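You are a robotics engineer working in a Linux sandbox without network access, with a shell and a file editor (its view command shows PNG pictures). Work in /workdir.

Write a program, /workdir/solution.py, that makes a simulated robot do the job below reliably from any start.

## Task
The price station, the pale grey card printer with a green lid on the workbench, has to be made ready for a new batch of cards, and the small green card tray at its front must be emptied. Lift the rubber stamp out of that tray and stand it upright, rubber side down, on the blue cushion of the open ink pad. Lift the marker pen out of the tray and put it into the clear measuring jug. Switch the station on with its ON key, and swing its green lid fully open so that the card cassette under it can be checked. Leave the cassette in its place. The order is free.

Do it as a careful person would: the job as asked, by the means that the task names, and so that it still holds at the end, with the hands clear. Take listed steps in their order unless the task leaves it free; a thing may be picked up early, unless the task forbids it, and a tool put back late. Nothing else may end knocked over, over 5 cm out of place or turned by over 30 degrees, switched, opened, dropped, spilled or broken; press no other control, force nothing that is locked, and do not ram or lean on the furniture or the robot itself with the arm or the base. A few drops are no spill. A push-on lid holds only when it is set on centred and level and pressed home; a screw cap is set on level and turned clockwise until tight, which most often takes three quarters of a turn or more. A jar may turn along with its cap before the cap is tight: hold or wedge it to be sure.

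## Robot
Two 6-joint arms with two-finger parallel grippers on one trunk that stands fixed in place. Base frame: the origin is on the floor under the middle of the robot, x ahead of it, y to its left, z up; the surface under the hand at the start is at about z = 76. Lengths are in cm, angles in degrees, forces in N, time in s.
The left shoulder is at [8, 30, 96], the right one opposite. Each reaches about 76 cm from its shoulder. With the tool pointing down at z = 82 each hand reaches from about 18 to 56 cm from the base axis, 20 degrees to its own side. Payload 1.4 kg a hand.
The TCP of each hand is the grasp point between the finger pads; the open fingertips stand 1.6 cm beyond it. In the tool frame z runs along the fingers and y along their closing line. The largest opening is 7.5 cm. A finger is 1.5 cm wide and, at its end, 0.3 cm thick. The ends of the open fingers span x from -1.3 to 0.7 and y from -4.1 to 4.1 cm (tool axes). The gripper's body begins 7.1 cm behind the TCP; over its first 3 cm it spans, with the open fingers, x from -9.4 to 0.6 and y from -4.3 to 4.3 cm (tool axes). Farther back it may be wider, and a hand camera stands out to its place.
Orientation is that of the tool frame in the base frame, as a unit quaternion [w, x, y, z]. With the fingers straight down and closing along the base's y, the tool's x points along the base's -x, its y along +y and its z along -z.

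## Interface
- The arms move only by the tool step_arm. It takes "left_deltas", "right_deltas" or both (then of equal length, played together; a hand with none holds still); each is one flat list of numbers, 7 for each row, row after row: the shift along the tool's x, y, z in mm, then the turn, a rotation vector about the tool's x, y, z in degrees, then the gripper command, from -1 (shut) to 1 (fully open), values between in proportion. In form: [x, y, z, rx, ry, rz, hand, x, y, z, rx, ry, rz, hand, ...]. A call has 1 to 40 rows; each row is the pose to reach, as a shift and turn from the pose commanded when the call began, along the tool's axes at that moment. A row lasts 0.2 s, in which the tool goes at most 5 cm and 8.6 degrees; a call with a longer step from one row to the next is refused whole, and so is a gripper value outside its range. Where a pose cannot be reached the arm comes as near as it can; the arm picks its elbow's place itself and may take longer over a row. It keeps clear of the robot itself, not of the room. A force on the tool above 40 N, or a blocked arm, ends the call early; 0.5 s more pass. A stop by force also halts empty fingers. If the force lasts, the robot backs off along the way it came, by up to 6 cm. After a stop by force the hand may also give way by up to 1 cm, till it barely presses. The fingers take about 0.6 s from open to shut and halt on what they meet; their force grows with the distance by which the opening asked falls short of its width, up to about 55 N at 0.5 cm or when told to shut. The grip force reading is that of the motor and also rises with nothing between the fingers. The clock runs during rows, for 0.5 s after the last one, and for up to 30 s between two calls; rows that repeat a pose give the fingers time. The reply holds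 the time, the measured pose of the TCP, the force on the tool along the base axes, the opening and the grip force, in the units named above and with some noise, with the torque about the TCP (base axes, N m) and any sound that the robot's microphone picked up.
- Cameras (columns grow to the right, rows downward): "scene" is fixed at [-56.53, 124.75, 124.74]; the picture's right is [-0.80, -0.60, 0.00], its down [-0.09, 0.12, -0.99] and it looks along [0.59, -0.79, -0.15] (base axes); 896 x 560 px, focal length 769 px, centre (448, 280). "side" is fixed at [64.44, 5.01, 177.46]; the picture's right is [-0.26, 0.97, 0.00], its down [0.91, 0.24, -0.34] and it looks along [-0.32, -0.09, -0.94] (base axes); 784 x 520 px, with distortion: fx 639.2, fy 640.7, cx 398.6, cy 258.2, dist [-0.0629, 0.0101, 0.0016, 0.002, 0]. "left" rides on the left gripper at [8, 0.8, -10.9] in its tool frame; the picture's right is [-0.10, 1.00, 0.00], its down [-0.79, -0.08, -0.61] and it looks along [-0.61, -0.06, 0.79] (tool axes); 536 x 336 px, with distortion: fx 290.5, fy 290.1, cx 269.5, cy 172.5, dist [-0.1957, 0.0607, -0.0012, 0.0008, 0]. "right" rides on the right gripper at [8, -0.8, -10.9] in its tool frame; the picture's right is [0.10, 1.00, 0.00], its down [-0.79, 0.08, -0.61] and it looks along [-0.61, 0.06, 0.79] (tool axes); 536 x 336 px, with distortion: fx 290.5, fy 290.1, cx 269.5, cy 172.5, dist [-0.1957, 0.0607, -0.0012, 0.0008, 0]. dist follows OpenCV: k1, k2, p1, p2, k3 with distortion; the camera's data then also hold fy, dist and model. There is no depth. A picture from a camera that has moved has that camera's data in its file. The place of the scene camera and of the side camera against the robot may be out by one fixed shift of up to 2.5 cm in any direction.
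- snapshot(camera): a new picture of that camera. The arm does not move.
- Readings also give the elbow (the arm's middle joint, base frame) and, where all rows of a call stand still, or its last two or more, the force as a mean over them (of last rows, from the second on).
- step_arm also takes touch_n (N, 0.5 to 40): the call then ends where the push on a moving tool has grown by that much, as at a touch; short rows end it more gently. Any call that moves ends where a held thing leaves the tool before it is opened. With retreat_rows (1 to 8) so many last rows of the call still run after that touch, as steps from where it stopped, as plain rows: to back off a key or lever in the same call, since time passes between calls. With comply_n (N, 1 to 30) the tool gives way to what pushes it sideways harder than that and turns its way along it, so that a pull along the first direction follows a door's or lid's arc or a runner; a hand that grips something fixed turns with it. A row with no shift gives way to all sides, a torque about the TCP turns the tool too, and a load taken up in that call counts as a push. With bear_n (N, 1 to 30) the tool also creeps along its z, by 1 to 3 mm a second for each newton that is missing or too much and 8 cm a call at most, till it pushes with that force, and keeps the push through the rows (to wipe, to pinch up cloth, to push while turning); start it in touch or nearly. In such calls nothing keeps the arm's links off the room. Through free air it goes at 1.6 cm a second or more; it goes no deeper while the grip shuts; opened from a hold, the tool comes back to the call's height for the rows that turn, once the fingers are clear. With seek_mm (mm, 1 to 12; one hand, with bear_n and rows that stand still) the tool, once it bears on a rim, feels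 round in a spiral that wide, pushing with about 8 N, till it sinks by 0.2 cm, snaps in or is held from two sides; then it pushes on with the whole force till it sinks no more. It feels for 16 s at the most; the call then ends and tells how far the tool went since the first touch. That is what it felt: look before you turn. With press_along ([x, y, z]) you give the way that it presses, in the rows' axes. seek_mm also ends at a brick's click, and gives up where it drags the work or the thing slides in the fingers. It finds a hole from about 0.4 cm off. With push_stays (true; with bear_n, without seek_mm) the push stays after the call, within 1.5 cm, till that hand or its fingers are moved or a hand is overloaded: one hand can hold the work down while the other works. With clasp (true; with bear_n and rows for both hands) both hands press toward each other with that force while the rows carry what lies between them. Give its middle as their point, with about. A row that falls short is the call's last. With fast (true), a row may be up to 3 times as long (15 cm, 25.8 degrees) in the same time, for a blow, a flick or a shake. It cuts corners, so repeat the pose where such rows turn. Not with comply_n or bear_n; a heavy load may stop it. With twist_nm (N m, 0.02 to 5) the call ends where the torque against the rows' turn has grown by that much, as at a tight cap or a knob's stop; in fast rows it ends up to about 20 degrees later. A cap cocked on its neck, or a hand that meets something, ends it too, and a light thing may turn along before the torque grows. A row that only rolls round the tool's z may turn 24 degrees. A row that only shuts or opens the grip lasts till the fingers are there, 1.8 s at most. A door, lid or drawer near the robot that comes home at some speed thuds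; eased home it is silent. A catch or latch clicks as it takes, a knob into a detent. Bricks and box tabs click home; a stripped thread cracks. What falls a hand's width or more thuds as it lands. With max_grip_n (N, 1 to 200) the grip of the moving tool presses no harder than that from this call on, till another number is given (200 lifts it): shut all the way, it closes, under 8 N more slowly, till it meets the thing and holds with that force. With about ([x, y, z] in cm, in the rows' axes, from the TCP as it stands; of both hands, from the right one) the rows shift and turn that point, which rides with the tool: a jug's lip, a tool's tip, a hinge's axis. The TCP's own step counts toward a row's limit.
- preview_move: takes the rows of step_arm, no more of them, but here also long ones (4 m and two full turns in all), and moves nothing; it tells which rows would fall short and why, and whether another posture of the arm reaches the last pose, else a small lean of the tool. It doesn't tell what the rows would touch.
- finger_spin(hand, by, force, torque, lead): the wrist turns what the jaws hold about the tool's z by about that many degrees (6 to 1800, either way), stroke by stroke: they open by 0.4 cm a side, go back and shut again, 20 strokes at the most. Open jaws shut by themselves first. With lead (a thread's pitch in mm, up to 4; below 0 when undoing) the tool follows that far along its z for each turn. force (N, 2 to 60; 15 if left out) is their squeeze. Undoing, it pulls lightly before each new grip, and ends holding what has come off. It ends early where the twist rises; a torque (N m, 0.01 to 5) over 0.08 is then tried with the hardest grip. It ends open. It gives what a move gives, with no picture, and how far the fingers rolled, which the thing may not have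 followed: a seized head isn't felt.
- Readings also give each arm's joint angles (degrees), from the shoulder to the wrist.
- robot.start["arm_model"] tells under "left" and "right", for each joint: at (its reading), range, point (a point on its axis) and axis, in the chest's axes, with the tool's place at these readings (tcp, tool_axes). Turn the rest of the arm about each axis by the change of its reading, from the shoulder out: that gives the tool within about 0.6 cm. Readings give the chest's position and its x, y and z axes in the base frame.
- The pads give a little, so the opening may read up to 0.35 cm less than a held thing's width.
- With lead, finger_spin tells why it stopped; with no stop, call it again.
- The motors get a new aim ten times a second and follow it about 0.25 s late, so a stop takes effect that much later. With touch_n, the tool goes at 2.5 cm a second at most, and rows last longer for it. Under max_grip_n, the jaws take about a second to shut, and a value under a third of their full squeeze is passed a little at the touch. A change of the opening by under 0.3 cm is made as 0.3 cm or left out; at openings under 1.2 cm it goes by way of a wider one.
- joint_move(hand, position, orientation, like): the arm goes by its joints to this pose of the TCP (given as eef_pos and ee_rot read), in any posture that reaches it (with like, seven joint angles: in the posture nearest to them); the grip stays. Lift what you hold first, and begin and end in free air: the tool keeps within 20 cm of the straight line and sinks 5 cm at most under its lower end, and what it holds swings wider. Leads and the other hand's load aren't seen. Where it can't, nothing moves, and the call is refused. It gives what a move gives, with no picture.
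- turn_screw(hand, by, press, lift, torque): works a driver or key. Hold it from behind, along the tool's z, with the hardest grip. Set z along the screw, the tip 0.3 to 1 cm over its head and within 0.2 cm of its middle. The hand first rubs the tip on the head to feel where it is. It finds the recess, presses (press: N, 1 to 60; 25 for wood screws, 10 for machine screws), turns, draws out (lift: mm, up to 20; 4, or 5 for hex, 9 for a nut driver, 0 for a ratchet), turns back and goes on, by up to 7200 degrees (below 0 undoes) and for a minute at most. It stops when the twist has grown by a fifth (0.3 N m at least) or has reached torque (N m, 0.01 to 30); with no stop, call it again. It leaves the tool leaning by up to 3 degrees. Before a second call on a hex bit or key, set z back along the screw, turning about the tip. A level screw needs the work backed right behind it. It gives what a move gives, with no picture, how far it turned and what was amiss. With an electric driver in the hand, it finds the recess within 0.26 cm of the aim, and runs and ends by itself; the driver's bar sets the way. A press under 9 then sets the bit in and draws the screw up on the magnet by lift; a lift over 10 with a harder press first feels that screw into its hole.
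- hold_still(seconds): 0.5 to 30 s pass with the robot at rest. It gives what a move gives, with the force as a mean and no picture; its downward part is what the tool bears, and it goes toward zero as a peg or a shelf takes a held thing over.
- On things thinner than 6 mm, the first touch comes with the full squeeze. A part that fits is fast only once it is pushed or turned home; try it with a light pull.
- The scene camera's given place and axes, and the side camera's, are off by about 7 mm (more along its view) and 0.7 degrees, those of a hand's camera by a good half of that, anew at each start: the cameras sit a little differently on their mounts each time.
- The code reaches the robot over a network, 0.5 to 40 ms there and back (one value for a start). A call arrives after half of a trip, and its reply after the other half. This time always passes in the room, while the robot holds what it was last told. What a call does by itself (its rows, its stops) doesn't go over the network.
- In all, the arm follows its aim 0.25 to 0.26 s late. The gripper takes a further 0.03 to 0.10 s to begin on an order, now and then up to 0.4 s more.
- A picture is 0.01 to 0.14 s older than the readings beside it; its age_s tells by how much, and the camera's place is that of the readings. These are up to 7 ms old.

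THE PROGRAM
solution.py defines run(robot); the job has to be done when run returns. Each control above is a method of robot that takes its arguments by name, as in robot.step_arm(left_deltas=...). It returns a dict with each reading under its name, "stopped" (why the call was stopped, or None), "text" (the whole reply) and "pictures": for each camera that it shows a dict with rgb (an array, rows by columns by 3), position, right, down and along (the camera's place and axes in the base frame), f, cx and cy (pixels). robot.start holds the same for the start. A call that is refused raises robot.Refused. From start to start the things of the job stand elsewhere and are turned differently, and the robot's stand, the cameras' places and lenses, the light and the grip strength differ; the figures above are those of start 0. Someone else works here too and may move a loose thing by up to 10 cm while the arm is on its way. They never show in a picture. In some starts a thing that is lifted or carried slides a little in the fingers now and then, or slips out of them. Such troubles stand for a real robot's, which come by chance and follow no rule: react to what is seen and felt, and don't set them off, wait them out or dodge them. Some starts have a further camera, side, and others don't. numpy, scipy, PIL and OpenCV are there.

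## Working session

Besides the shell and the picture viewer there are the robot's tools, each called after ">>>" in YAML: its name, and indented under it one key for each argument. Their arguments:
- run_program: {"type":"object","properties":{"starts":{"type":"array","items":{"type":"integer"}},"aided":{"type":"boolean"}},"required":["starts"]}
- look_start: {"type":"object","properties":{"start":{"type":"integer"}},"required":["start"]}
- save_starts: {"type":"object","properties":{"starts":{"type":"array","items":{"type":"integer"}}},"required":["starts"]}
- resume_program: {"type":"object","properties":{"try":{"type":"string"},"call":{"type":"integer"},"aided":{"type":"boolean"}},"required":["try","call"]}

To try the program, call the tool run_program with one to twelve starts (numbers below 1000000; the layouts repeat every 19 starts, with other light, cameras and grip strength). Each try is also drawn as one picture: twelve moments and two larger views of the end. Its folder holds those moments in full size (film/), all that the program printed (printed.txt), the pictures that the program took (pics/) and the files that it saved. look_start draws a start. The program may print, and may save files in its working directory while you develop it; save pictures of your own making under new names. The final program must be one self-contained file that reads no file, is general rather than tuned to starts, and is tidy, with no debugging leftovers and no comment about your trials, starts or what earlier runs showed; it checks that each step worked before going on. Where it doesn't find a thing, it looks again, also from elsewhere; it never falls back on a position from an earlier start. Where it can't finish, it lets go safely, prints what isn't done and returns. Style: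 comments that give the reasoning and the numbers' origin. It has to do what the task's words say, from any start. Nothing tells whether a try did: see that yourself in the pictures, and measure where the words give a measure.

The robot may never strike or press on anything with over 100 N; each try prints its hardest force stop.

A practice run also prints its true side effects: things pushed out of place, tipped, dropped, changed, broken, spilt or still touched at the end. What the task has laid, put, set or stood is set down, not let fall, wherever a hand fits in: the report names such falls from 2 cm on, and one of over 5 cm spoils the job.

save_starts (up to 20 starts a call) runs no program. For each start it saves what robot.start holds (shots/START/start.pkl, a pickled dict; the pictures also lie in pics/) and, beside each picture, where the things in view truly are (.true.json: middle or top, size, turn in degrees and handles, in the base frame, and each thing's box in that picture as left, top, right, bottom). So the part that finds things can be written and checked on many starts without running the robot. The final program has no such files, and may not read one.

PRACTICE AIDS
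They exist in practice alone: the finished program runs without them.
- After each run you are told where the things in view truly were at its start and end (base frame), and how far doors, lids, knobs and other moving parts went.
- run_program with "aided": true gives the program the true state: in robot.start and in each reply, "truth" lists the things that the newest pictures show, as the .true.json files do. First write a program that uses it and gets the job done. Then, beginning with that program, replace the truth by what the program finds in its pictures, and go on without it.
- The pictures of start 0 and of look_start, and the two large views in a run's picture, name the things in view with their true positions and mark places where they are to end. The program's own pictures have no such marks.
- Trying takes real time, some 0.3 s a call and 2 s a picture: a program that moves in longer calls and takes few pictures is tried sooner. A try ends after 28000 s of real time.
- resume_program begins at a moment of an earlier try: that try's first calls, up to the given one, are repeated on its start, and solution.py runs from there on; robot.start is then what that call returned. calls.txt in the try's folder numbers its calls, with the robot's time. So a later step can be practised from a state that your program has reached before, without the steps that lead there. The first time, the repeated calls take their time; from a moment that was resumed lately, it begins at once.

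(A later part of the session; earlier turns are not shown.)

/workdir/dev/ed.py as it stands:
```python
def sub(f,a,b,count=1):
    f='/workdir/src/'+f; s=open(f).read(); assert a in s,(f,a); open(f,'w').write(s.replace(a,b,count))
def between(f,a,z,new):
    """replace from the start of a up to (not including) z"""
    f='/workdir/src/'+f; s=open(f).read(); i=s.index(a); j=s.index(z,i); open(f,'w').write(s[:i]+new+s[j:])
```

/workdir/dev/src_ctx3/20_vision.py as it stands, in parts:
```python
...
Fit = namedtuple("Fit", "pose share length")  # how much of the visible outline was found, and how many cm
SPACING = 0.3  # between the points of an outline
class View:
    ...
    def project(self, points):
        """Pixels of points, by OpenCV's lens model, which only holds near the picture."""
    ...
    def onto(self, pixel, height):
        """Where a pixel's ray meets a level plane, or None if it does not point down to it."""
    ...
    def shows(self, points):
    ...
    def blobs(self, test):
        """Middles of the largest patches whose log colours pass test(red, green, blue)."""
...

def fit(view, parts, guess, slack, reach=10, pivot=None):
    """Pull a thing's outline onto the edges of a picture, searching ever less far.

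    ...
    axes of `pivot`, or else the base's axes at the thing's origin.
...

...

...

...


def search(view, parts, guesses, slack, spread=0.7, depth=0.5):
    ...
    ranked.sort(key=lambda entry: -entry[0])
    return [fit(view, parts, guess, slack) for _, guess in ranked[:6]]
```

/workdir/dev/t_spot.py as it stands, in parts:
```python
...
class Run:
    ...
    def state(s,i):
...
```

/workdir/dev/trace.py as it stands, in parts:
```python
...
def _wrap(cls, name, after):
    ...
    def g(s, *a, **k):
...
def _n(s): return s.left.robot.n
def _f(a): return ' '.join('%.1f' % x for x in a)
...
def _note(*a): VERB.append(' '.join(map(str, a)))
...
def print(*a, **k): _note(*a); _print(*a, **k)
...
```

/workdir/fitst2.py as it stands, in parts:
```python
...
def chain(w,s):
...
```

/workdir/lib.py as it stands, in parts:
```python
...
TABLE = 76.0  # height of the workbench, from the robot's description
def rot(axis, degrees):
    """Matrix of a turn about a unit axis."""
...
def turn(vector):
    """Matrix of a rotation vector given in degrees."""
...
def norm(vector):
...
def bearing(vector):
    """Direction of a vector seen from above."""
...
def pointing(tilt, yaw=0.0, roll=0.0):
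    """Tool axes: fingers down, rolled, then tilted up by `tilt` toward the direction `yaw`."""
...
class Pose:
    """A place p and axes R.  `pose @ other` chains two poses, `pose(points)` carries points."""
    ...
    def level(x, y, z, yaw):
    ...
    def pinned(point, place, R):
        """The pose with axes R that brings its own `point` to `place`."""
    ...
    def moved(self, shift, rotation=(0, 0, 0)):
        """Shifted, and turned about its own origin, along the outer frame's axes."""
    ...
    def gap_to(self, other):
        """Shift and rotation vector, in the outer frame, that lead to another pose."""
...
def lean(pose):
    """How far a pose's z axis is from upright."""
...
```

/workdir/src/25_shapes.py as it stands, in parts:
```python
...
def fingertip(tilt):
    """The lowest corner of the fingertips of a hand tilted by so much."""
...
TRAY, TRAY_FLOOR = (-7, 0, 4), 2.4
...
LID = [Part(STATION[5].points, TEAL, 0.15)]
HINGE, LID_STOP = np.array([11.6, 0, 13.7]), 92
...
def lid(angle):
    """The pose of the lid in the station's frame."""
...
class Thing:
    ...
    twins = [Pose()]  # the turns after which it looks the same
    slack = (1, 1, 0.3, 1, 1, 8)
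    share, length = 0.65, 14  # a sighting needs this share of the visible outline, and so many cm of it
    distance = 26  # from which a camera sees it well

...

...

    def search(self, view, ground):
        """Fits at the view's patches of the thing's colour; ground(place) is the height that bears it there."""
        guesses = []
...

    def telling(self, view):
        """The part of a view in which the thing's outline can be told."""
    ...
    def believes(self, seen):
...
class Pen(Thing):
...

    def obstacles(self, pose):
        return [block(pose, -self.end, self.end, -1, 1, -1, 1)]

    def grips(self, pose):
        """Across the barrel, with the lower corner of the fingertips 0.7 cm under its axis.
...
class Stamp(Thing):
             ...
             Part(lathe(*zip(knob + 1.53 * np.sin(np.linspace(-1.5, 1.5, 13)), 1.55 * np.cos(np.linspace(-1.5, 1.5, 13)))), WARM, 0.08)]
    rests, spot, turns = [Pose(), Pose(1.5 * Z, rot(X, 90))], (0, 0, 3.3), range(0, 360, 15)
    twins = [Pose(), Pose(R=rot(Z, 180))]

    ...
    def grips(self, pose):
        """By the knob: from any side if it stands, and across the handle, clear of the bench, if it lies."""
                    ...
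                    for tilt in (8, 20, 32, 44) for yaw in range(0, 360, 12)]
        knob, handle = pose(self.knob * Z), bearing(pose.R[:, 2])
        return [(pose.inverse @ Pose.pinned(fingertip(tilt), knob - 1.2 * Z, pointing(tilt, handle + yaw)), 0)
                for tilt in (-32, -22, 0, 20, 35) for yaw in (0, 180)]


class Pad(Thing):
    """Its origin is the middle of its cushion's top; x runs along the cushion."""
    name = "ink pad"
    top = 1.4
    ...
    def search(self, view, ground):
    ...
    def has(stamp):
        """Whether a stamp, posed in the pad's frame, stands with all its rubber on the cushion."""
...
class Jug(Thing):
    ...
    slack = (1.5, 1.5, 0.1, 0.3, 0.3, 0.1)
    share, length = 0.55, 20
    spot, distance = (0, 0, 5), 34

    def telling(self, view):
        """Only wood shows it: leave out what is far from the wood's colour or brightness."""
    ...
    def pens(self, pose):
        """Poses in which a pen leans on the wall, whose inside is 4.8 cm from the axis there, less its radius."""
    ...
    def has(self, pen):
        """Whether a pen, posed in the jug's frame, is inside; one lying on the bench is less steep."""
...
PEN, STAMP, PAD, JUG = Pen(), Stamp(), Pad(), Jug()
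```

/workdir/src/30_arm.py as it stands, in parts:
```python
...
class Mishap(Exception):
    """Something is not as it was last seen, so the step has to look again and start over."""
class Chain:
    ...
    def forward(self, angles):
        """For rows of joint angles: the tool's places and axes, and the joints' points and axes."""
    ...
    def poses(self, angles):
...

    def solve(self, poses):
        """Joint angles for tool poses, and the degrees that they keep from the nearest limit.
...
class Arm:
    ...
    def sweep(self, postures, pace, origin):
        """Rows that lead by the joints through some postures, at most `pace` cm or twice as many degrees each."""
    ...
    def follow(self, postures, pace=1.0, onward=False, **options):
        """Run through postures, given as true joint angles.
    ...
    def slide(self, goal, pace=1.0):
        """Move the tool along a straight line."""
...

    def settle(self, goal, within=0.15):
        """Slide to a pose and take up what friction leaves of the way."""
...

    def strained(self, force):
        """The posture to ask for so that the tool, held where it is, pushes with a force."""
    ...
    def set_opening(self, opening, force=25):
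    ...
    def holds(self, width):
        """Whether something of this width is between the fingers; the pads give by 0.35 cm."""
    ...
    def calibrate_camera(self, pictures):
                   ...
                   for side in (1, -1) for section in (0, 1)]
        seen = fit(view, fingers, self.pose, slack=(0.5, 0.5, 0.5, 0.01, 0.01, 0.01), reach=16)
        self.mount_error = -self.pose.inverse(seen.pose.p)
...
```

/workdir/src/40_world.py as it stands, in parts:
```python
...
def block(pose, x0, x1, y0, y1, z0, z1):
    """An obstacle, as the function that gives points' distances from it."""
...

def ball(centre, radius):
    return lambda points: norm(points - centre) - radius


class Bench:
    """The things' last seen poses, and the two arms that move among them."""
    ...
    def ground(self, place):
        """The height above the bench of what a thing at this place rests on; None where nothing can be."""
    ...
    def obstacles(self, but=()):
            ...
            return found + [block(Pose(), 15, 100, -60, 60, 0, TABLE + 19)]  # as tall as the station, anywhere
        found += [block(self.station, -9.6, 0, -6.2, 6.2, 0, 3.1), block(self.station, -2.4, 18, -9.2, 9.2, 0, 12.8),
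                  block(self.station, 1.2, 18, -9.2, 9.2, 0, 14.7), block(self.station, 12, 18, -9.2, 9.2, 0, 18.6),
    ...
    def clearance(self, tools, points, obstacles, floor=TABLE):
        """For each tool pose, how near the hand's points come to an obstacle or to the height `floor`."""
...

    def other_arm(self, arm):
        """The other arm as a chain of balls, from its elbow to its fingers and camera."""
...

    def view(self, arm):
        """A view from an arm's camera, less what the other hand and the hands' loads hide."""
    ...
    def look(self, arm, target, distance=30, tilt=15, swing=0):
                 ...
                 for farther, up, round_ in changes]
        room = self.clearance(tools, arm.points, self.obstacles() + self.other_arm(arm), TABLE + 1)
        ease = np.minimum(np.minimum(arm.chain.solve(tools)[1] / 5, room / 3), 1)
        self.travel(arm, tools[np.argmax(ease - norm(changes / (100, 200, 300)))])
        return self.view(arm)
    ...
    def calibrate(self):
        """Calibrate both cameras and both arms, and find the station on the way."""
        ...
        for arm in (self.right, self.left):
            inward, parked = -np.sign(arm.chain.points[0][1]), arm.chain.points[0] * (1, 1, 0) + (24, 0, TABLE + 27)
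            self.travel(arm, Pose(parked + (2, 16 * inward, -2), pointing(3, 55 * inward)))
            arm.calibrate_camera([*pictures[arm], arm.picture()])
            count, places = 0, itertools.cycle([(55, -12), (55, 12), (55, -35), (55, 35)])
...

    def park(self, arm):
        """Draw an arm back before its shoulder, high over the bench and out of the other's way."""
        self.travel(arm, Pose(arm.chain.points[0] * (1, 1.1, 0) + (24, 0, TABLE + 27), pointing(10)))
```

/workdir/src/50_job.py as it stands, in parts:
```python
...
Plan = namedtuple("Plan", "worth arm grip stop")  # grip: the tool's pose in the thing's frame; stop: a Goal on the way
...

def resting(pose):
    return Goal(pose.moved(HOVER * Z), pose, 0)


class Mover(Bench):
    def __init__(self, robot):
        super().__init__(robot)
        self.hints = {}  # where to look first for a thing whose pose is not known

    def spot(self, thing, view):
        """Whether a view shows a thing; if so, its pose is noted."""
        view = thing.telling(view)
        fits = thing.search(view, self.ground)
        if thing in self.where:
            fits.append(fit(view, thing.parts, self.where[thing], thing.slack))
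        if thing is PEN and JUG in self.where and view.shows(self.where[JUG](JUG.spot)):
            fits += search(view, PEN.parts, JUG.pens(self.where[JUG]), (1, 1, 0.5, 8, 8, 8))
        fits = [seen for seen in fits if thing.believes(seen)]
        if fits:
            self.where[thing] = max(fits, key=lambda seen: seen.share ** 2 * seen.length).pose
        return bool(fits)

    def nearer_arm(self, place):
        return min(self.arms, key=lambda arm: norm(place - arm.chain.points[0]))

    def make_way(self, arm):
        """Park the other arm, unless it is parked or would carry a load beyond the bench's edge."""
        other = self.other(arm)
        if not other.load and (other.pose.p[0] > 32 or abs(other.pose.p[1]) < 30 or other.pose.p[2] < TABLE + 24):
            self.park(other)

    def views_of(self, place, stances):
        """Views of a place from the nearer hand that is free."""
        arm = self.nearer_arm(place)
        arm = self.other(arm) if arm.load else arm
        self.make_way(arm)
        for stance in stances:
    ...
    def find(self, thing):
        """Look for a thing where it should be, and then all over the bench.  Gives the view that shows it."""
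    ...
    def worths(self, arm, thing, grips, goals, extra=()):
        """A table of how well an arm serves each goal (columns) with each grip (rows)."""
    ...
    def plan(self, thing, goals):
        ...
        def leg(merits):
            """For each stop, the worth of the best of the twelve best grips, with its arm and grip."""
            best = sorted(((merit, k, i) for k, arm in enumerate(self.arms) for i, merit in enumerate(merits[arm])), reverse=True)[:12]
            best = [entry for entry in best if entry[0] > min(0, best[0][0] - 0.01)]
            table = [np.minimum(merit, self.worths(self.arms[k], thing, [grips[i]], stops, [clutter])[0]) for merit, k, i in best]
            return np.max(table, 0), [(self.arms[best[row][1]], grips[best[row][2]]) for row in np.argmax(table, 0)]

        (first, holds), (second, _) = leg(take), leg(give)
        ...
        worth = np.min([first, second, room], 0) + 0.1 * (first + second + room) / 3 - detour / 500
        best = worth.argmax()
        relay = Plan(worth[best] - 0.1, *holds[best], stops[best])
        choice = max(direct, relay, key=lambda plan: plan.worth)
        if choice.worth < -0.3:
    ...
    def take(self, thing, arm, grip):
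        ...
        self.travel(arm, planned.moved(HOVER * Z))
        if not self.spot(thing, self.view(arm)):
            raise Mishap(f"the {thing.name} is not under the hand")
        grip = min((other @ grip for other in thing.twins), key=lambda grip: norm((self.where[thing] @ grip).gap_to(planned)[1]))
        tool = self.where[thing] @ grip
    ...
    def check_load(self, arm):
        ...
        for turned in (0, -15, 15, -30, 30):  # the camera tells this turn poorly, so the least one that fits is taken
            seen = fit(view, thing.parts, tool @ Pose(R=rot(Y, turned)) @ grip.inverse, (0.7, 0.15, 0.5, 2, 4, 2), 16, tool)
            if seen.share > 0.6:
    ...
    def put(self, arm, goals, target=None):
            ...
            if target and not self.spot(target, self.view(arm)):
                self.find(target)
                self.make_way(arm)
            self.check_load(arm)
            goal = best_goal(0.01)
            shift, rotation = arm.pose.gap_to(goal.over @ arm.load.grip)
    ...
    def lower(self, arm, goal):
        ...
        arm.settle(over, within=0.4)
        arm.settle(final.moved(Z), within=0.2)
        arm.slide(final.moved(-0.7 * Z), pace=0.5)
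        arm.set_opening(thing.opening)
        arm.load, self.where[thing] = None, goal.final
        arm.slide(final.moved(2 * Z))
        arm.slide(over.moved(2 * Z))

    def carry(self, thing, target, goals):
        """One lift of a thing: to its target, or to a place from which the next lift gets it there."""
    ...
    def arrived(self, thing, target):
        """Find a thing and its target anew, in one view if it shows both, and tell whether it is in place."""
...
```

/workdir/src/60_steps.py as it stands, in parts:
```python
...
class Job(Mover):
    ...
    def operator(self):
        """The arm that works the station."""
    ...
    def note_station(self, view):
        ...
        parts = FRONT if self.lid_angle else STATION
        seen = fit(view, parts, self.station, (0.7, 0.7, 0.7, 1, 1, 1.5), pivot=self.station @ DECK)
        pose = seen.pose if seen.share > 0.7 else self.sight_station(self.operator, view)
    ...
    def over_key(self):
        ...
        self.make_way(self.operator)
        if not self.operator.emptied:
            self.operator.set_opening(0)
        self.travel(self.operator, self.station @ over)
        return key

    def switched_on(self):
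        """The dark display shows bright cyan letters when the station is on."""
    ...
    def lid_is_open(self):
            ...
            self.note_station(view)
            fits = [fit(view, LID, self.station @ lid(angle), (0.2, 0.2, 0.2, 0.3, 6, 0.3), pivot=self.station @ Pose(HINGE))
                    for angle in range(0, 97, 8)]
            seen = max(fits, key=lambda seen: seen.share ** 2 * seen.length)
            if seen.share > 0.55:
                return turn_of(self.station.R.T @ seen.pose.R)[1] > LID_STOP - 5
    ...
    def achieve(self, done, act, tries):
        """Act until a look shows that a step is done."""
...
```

View /workdir/v/a.png

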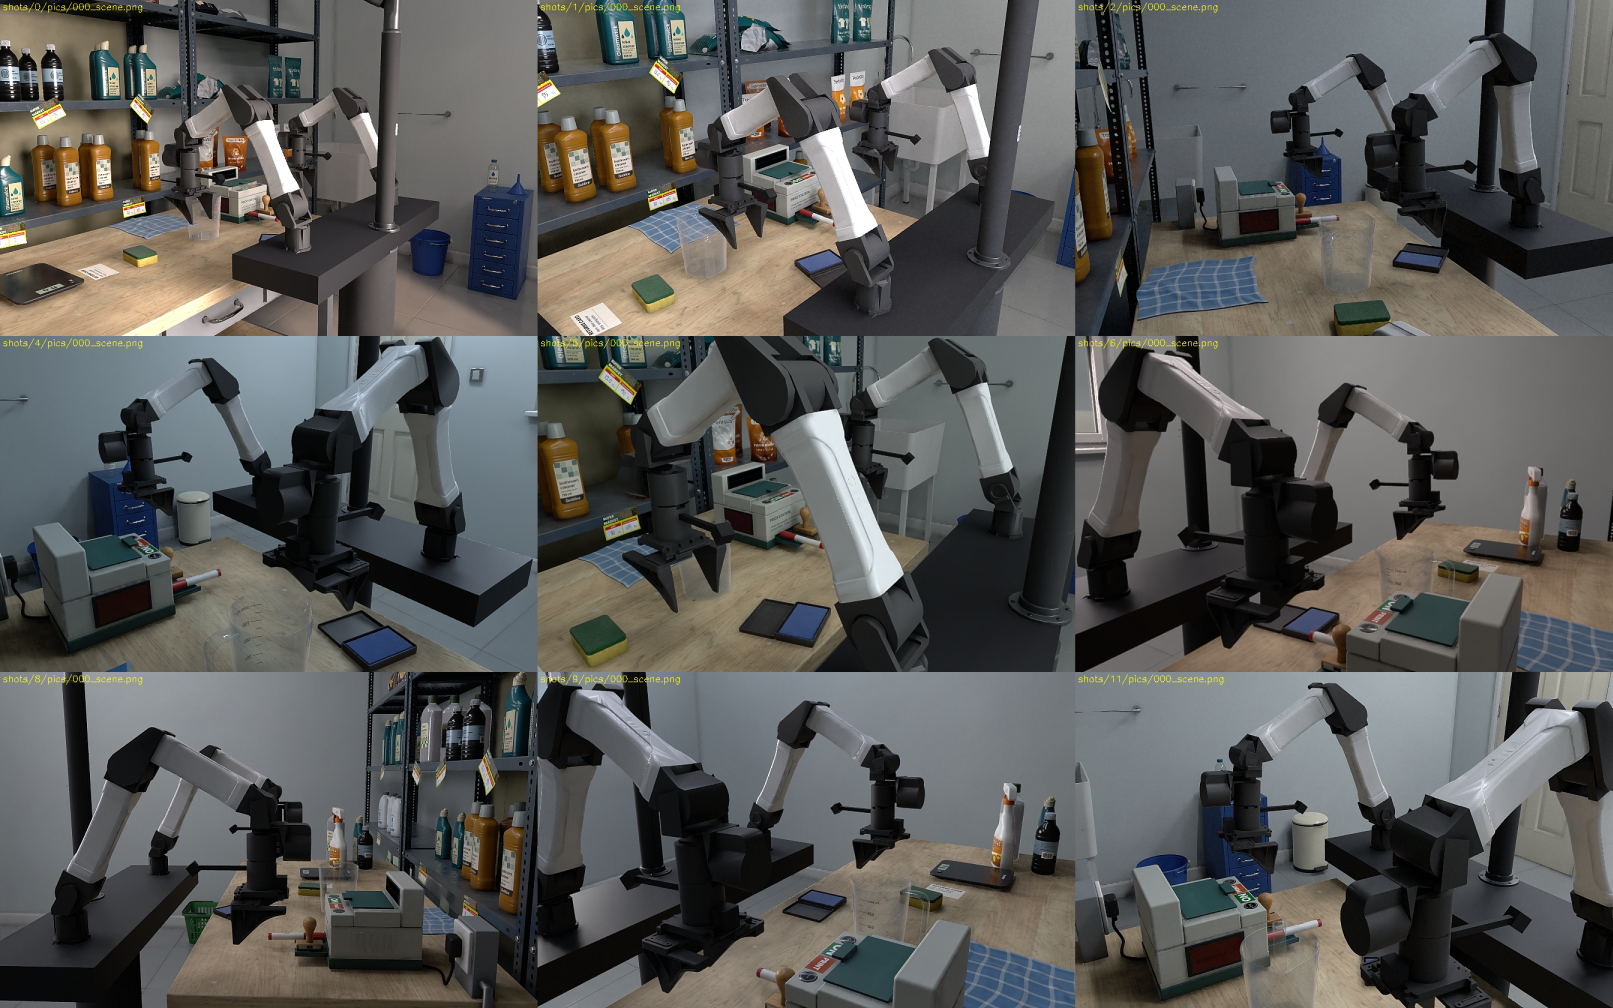

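```bash
cd /workdir/dev && python3 - <<'E'
from ed import *
# ---- vision: fits over several views
between('20_vision.py','def fit(view, parts','def search(','''def fit(views, parts, guess, slack, reach=10, pivot=None):
    """Pull a thing's outline onto the edges of some pictures, searching ever less far.

    `slack` is how far the guess may be off: cm along x, y, z and degrees about them.  These are the
    axes of `pivot`, or else the base's axes at the thing's origin.
    """
    def placed(change):
        return pivot @ Pose(change[:3], turn(change[3:])) @ pivot.inverse @ guess

    def misses(change):
        pose = placed(change)
        return np.concatenate([((view.project(pose(points)) - pixels) * normals).sum(1)[there]
                               for view, (points, pixels, normals, there) in zip(views, edges)])

    pivot = pivot or Pose(guess.p)
    change, stiffness = np.zeros(6), np.diag(1 / np.square(slack))
    for reach in np.geomspace(reach, 2, 9).round():
        edges = [view.edges(parts, placed(change), reach) for view in views]
        miss, width = misses(change), max(0.6, reach / 4)
        slopes = np.stack([(misses(change + 0.01 * unit) - miss) / 0.01 for unit in np.eye(6)], 1)
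        step = np.zeros(6)
        for _ in range(6):  # Cauchy weights, so that other things' edges do not pull
            weighted = slopes.T / (width ** 2 + (miss + slopes @ step) ** 2) / 4
            step = -np.linalg.solve(weighted @ slopes + stiffness, weighted @ miss + stiffness @ change)
        change = change + step
    hits = (abs(misses(change)) < 1.2).sum()
    return Fit(placed(change), hits / max(sum(len(points) for points, *_ in edges), 1), SPACING * hits)


def best(fits):
    return max(fits, key=lambda seen: seen.share ** 2 * seen.length)


''')
sub('20_vision.py','return [fit(view, parts, guess, slack) for','return [fit([view], parts, guess, slack) for')
sub('30_arm.py','fit(view, fingers','fit([view], fingers')
sub('50_job.py','seen = fit(view, thing.parts, tool','seen = fit([view], thing.parts, tool')
sub('60_steps.py','fit(view, parts, self','fit([view], parts, self')
between('60_steps.py','            fits = [fit(view, LID','            if seen.share > 0.55','''            hinge = self.station @ Pose(HINGE)
            seen = best(fit([view], LID, self.station @ lid(angle), (0.2, 0.2, 0.2, 0.3, 6, 0.3), pivot=hinge)
                        for angle in range(0, 97, 8))
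''')

# ---- shapes
between('25_shapes.py','    def search(self, view, ground):\n        """Fits at the view','    def telling(','''    def guesses(self, view, ground, fallen):
        """Poses at the view's patches of the thing's colour; ground(place) is the height that bears it there."""
        for pixel, rest, height in itertools.product(view.blobs(self.colour), self.rests, (0, Pad.top, TRAY_FLOOR)):
            place = view.onto(pixel, TABLE + height + rest(self.spot)[2])
            if place is not None and (ground(place) == height or fallen and ground(place) is not None):
                yield from (Pose.pinned(self.spot, place, rot(Z, yaw) @ rest.R) for yaw in self.turns)

    def plain(self, pose):
        """The usual one among the poses that look alike."""
        return pose

''')
sub('25_shapes.py','''    slack = (1, 1, 0.3, 1, 1, 8)
''','''    slack = (1, 1, 0.3, 1, 1, 8)
    spread = 0.7  # how far a guess may be from the thing
''')
between('25_shapes.py','    def search(self, view, ground):\n        return super()','    def obstacles(self, pose):\n        return [block(pose, -5.6','''    def guesses(self, view, ground, fallen):
        return super().guesses(view, lambda place: None if ground(place) is None else 0, fallen)

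''')
between('25_shapes.py','    def search(self, view, ground):\n        """It has no colour','    def obstacles(self, pose):\n        return [tube','''    def guesses(self, view, ground, fallen):
        """It has no colour of its own, so every place within reach is tried."""
        places = [np.array([x, y, TABLE]) for x in range(24, 81, 7) for y in range(-25, 60, 7)]
        return [Pose(place) for place in places if view.shows(place + Z) and ground(place) is not None]

''')
sub('25_shapes.py','''    share, length = 0.55, 20
''','''    share, length, spread = 0.55, 20, 3.5
''')
sub('25_shapes.py','''    def obstacles(self, pose):
        return [block(pose, -self.end''','''    def plain(self, pose):
        """Rolled so that its y is level."""
        return Pose(pose.p, rot(Z, pose.yaw) @ rot(Y, -np.degrees(np.arcsin(pose.R[2, 0]))))

    def obstacles(self, pose):
        return [block(pose, -self.end''')
sub('25_shapes.py','''    rests, spot, turns = [Pose(), Pose(1.5 * Z, rot(X, 90))], (0, 0, 3.3), range(0, 360, 15)
''','''    rests = [Pose(), Pose(1.5 * Z, rot(X, 90)), Pose(3.4 * Z, rot(Y, 108))]  # upright, on a side, on an end and the knob
    spot, turns = (0, 0, 3.3), range(0, 360, 15)
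''')
between('25_shapes.py','        knob, handle = pose(self.knob * Z)','\n\nclass Pad','''        knob, handle = pose(self.knob * Z), bearing(pose.R[:, 2])
        return [(pose.inverse @ Pose.pinned(fingertip(tilt), knob - 1.2 * Z, pointing(tilt, handle + way + askew)), abs(askew) / 200)
                for tilt in (-32, -20, 0, 20, 35, 48) for way in (0, 180) for askew in (-30, -15, 0, 15, 30)]
''')

# ---- arm
between('30_arm.py','    def settle(','    def strained(','''    def settle(self, goal, within=0.15, at_worst=1.0):
        """Slide to a pose and take up what friction leaves of the way, with 3 cm of lead (6 N) at most."""
        lead = 0
        for _ in range(5):
            self.slide(goal)
            shift, rotation = self.pose.gap_to(goal)
            lead += norm(shift)
            if lead > 3 or (norm(shift) < within and norm(rotation) < 10 * within):
                break
        if norm(shift) > at_worst:
            raise Mishap(f"the {self.hand} hand stays {norm(shift):.1f} cm short of its aim")

''')
sub('30_arm.py','''    def solve(self, poses):''','''    def skeletons(self, angles):
        """For rows of joint angles: points along the middle of the arm, from the elbow to the fingers and the camera."""
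        p, R, joints, _ = self.forward(np.atleast_2d(angles))
        hand = np.array([(-4.4, 0, -16), (-4.4, 3, -8), (-4.4, -3, -8), (-1.5, 0, -3), (2.5, 0, -12), (8.5, 0, -11.5)])
        return np.hstack([np.linspace(joints[:, 2], joints[:, 3], 5, axis=1), joints[:, 4:5], p[:, None] + hand @ R.transpose(0, 2, 1)])

    def solve(self, poses):''')

# ---- world
sub('40_world.py','''def ball(centre, radius):
    return lambda points: norm(points - centre) - radius


''','')
sub('40_world.py','''        found += [block(self.station, -9.6, 0, -6.2, 6.2, 0, 3.1), ''','''        # The tray counts as lower than it is, since fingertips have to go into it.
        found += [block(self.station, -9.6, 0, -6.2, 6.2, 0, 1.9), ''')
between('40_world.py','    def other_arm(','    def view(self, arm)','''    def elbow_room(self, arm, postures):
        """For each posture, the distance to the other arm beyond the 12 cm at which the robot halts both."""
        other = self.other(arm)
        return norm(arm.chain.skeletons(postures)[:, :, None] - other.chain.skeletons(other.angles)).min((1, 2)) - 12

    def way(self, arm, goal):
        """The lowest of a few ways to a pose that keeps 3 cm from everything, as postures."""
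        here = arm.pose
        start, end = arm.angles, arm.chain.solve([goal])[0][0]
        ways = [[end]]
        for height in (5, 10, 16):
            over_start, over_end = arm.chain.solve([here.moved(height * Z), goal.moved(height * Z)])[0]
            ways += [[over_start, end], [over_end, end], [over_start, over_end, end]]
        # Leaning back from the shoulder lifts the hand and draws it in; turning there alone gets it past the other arm.
        ways += [[start - back, end - back, end] for back in np.outer((15, 30), (0, 1, 0, 0, 0, 0))]
        ways += [[np.append(end[0], start[1:]), end], [np.append(start[0], end[1:]), end]]
        points, obstacles = arm.points, self.obstacles()

        def shortfall(way):
            postures = arm.sweep(way, 1.5, start)
            room = self.clearance(arm.chain.poses(postures), points, obstacles, TABLE + 0.5)
            ramp = 0.3 * np.arange(len(room))  # the ends may lie nearer than that, so the need grows from them
            return sum(max(0, (np.minimum(np.minimum(gap[0] + ramp, gap[-1] + ramp[::-1]) - 0.3, 3) - gap).max())
                       for gap in (room, self.elbow_room(arm, postures)))

        return min(ways, key=shortfall)

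    def travel(self, arm, goal):
        """Take the hand to a pose.  A joint's limit may cut a move short, so it is taken up again."""
        for _ in range(3):
            way = self.way(arm, goal)
            arm.follow(way, pace=2.0 if arm.load else 3.0)
            if norm(arm.pose.p - arm.chain.poses(way[-1])[0].p) < 3.5:
                return
        raise Mishap(f"the {arm.hand} arm does not get where it should")

''')
between('40_world.py','        room = self.clearance(tools, arm.points, self.obstacles() + self.other_arm','        self.travel(arm, tools[','''        postures, joint_room = arm.chain.solve(tools)
        room = np.minimum(self.clearance(tools, arm.points, self.obstacles(), TABLE + 1), self.elbow_room(arm, postures))
        ease = np.minimum(np.minimum(joint_room / 8, room / 3), 1)
''')
sub('40_world.py','''            inward, parked = -np.sign(arm.chain.points[0][1]), arm.chain.points[0] * (1, 1, 0) + (24, 0, TABLE + 27)
            self.travel(arm, Pose(parked + (2, 16 * inward, -2), pointing(3, 55 * inward)))
''','''            inward = -np.sign(arm.chain.points[0][1])
            self.travel(arm, Pose((32, -14 * inward, TABLE + 25), pointing(3, 55 * inward)))  # over the bench
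''')
between('40_world.py','    def park(self, arm):','        self.travel(arm, Pose(arm.chain','''    def park(self, arm):
        """Swing an arm out to its own side, high over the bench and out of the other's way."""
        shoulder = arm.chain.points[0]
        outward = 55 * np.sign(shoulder[1])
        parked = Pose((*(shoulder + 30 * rot(Z, outward) @ X)[:2], TABLE + 27), pointing(25, outward))
        if norm(arm.pose.p - parked.p) > 5:
            self.travel(arm, parked)
''')
s=open('/workdir/src/40_world.py').read(); i=s.index('        self.travel(arm, Pose(arm.chain'); open('/workdir/src/40_world.py','w').write(s[:i])

# ---- mover
between('50_job.py','        self.hints = {}','    def nearer_arm','''        self.hints = {}  # where to look first for a thing whose pose is not known
        self.fallen = set()  # things that a hand has disturbed without setting them down: they may lie at any slant

    def spot(self, thing, view):
        """Whether a view shows a thing; if so, its pose is noted."""
        view, fallen = thing.telling(view), thing in self.fallen
        fits = search(view, thing.parts, thing.guesses(view, self.ground, fallen), LOOSE if fallen else thing.slack, thing.spread)
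        if thing is PEN and JUG in self.where and view.shows(self.where[JUG](JUG.spot)):
            fits += search(view, PEN.parts, JUG.pens(self.where[JUG]), (1, 1, 0.5, 8, 8, 8))
        if thing in self.where:
            again = fit([view], thing.parts, self.where[thing], thing.slack)
            fits.append(again._replace(share=again.share + 0.07))  # what was there before needs less proof
        fits = [seen for seen in fits if thing.believes(seen)]
        if fits:
            self.where[thing] = thing.plain(best(fits).pose)
        return bool(fits)

    def triangulate(self, thing):
        """One view leaves a thing's slant open, so fit it to two views from 50 degrees apart."""
        first = self.where[thing]
        views = list(self.views_of(first.p, [(24, 10, -25), (24, 10, 25)]))
        guesses = [first] + [self.where[thing] for view in views if self.spot(thing, view)]
        seen = best(fit(views, thing.parts, guess.moved(rise * Z), LOOSE, reach=18) for guess in guesses for rise in (-1.5, 0, 1.5))
        if seen.share < 0.5:
            raise Mishap(f"two views of the {thing.name} do not agree")
        self.where[thing] = thing.plain(seen.pose)
        self.fallen.remove(thing)

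''')
sub('50_job.py','''

def resting(pose):''','''LOOSE = (1.5, 1.5, 1.5, 12, 12, 12)  # the slack for fitting a thing that need not lie flat


def resting(pose):''')
between('50_job.py','        """Park the other arm, unless','    def views_of','''        """Park the other arm, unless that would carry a load beyond the bench's edge."""
        if not self.other(arm).load:
            self.park(self.other(arm))

''')
sub('50_job.py','''            best = sorted(((merit, k, i) for k, arm in enumerate(self.arms) for i, merit in enumerate(merits[arm])), reverse=True)[:12]
            best = [entry for entry in best if entry[0] > min(0, best[0][0] - 0.01)]
            table = [np.minimum(merit, self.worths(self.arms[k], thing, [grips[i]], stops, [clutter])[0]) for merit, k, i in best]
            return np.max(table, 0), [(self.arms[best[row][1]], grips[best[row][2]]) for row in np.argmax(table, 0)]
''','''            top = sorted(((merit, k, i) for k, arm in enumerate(self.arms) for i, merit in enumerate(merits[arm])), reverse=True)[:12]
            top = [entry for entry in top if entry[0] > min(0, top[0][0] - 0.01)]
            table = [np.minimum(merit, self.worths(self.arms[k], thing, [grips[i]], stops, [clutter])[0]) for merit, k, i in top]
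            return np.max(table, 0), [(self.arms[top[row][1]], grips[top[row][2]]) for row in np.argmax(table, 0)]
''')
sub('50_job.py','''        best = worth.argmax()
        relay = Plan(worth[best] - 0.1, *holds[best], stops[best])
''','''        pick = worth.argmax()
        relay = Plan(worth[pick] - 0.1, *holds[pick], stops[pick])
''')
sub('50_job.py','''        if not self.spot(thing, self.view(arm)):
            raise Mishap(f"the {thing.name} is not under the hand")
''','''        spotted = self.spot(thing, self.view(arm))
        self.fallen.add(thing)
        if not spotted:
            raise Mishap(f"the {thing.name} is not under the hand")
''')
sub('50_job.py','''        arm.settle(final.moved(Z), within=0.2)
''','''        arm.settle(final.moved(Z), within=0.2, at_worst=3)  # if it has slid in the fingers, it is down already
''')
sub('50_job.py','''        arm.load, self.where[thing] = None, goal.final
''','''        arm.load, self.where[thing] = None, goal.final
        self.fallen.discard(thing)
''')
sub('50_job.py','''            self.find(target)
        return target.has(''','''            self.find(target)
        if thing in self.fallen:
            self.triangulate(thing)
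        return target.has(''')
sub('60_steps.py','''        if not self.operator.emptied:
            self.operator.set_opening(0)
        self.travel(self.operator, self.station @ over)
''','''        self.travel(self.operator, self.station @ over)
        if not self.operator.emptied:
            self.operator.set_opening(0)
''')
E
cat >> trace.py <<'E'
_wrap(Mover, 'triangulate', lambda s, r, t: _note(_n(s), 'triangulated', t.name, _f([*s.where[t].p, s.where[t].yaw, lean(s.where[t])])))
E
cat > swap.py <<'E'

# ---- experiment: stamp first, and only that
def _work(self):
    self.calibrate(); self.hints = {PEN: self.station(TRAY), STAMP: self.station(TRAY)}; self.find(PEN); self.find(JUG)
    self.achieve(lambda: self.arrived(STAMP, PAD), lambda: self.carry(STAMP, PAD, self.stamp_goals), 6); return {}
Job.work = _work
E
cd .. && ./build.sh dev/log.py dev/trace.py && cd dev && cat > t_tri.py <<'E'
from t_spot import *
import time
for d,t,ids in (('013_start8',PEN,(13,14)),('013_start8',PEN,(14,19)),('013_start7',PEN,(14,18)),('013_start8',STAMP,(72,73))):
    R=Run(d); G=[]; t0=time.time()
    for i in ids:
        j,v=R.state(i); j.where.pop(t,None); j.fallen={t}; f=search(v,t.parts,t.guesses(v,j.ground,True),LOOSE); s=best(f); G.append(s.pose)
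        print(d,i,'%.2f/%.0f'%(s.share,s.length),s.pose.p,round(s.pose.yaw),round(lean(t.plain(s.pose))))
    V=[R.V[i] for i in ids]
    F=[fit(V,t.parts,g.moved(r*Z),LOOSE,18) for g in G for r in (-1.5,0,1.5)]
    for s in F: print('    %.2f/%.0f'%(s.share,s.length),s.pose.p,round(s.pose.yaw),round(lean(t.plain(s.pose))),s.pose(-6.75*X)[2].round(2))
    print(time.time()-t0)
E
python3 t_tri.py
```

```text
013_start8 13 0.87/33 [48.67 -9.29 78.58] 0 15
013_start8 14 0.92/35 [48.66 -9.34 78.38] 0 16
    0.81/62 [48.8  -9.19 78.19] -1 18 76.09
    0.81/62 [48.79 -9.19 78.2 ] -1 18 76.09
    0.81/62 [48.79 -9.19 78.2 ] -1 18 76.09
    0.81/62 [48.8  -9.18 78.2 ] -1 18 76.1
    0.81/62 [48.8  -9.19 78.2 ] -1 18 76.11
    0.81/62 [48.79 -9.19 78.21] -1 18 76.1
1.3517260551452637
013_start8 14 0.92/35 [48.66 -9.34 78.38] 0 16
013_start8 19 0.89/32 [48.59 -9.05 78.53] 0 15
    0.69/51 [49.06 -8.89 77.74] 0 16 75.85
    0.54/41 [49.06 -8.9  77.73] 0 16 75.85
    0.56/42 [49.07 -8.89 77.73] 0 16 75.83
    0.43/32 [49.01 -8.91 77.84] 0 16 75.93
    0.53/39 [49.09 -8.9  77.71] 0 17 75.79
    0.67/50 [49.04 -8.91 77.77] 0 16 75.86
1.1213421821594238
013_start7 14 0.95/36 [42.62 -9.25 78.81] -4 15
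013_start7 18 0.94/34 [42.49 -9.24 78.77] -4 14
    0.92/68 [42.62 -9.24 78.73] -4 16 76.88
    0.92/68 [42.61 -9.24 78.73] -4 16 76.88
    0.92/68 [42.62 -9.24 78.73] -4 16 76.88
    0.92/68 [42.62 -9.24 78.73] -4 16 76.88
    0.92/68 [42.61 -9.24 78.73] -4 16 76.88
    0.92/68 [42.61 -9.24 78.73] -4 16 76.88
1.161294937133789
013_start8 72 0.74/23 [54.8  -9.33 79.63] -8 91
013_start8 73 0.74/24 [55.45 -9.14 78.72] -8 92
    0.67/43 [55.41 -9.14 78.75] -8 91 79.03
    0.65/42 [55.41 -9.14 78.75] -8 91 79.04
    0.64/41 [55.4  -9.15 78.77] -8 91 79.05
    0.65/42 [55.42 -9.14 78.73] -8 91 79.04
    0.65/42 [55.41 -9.14 78.75] -8 91 79.04
    0.65/42 [55.41 -9.15 78.76] -8 91 79.04
2.3447446823120117
```

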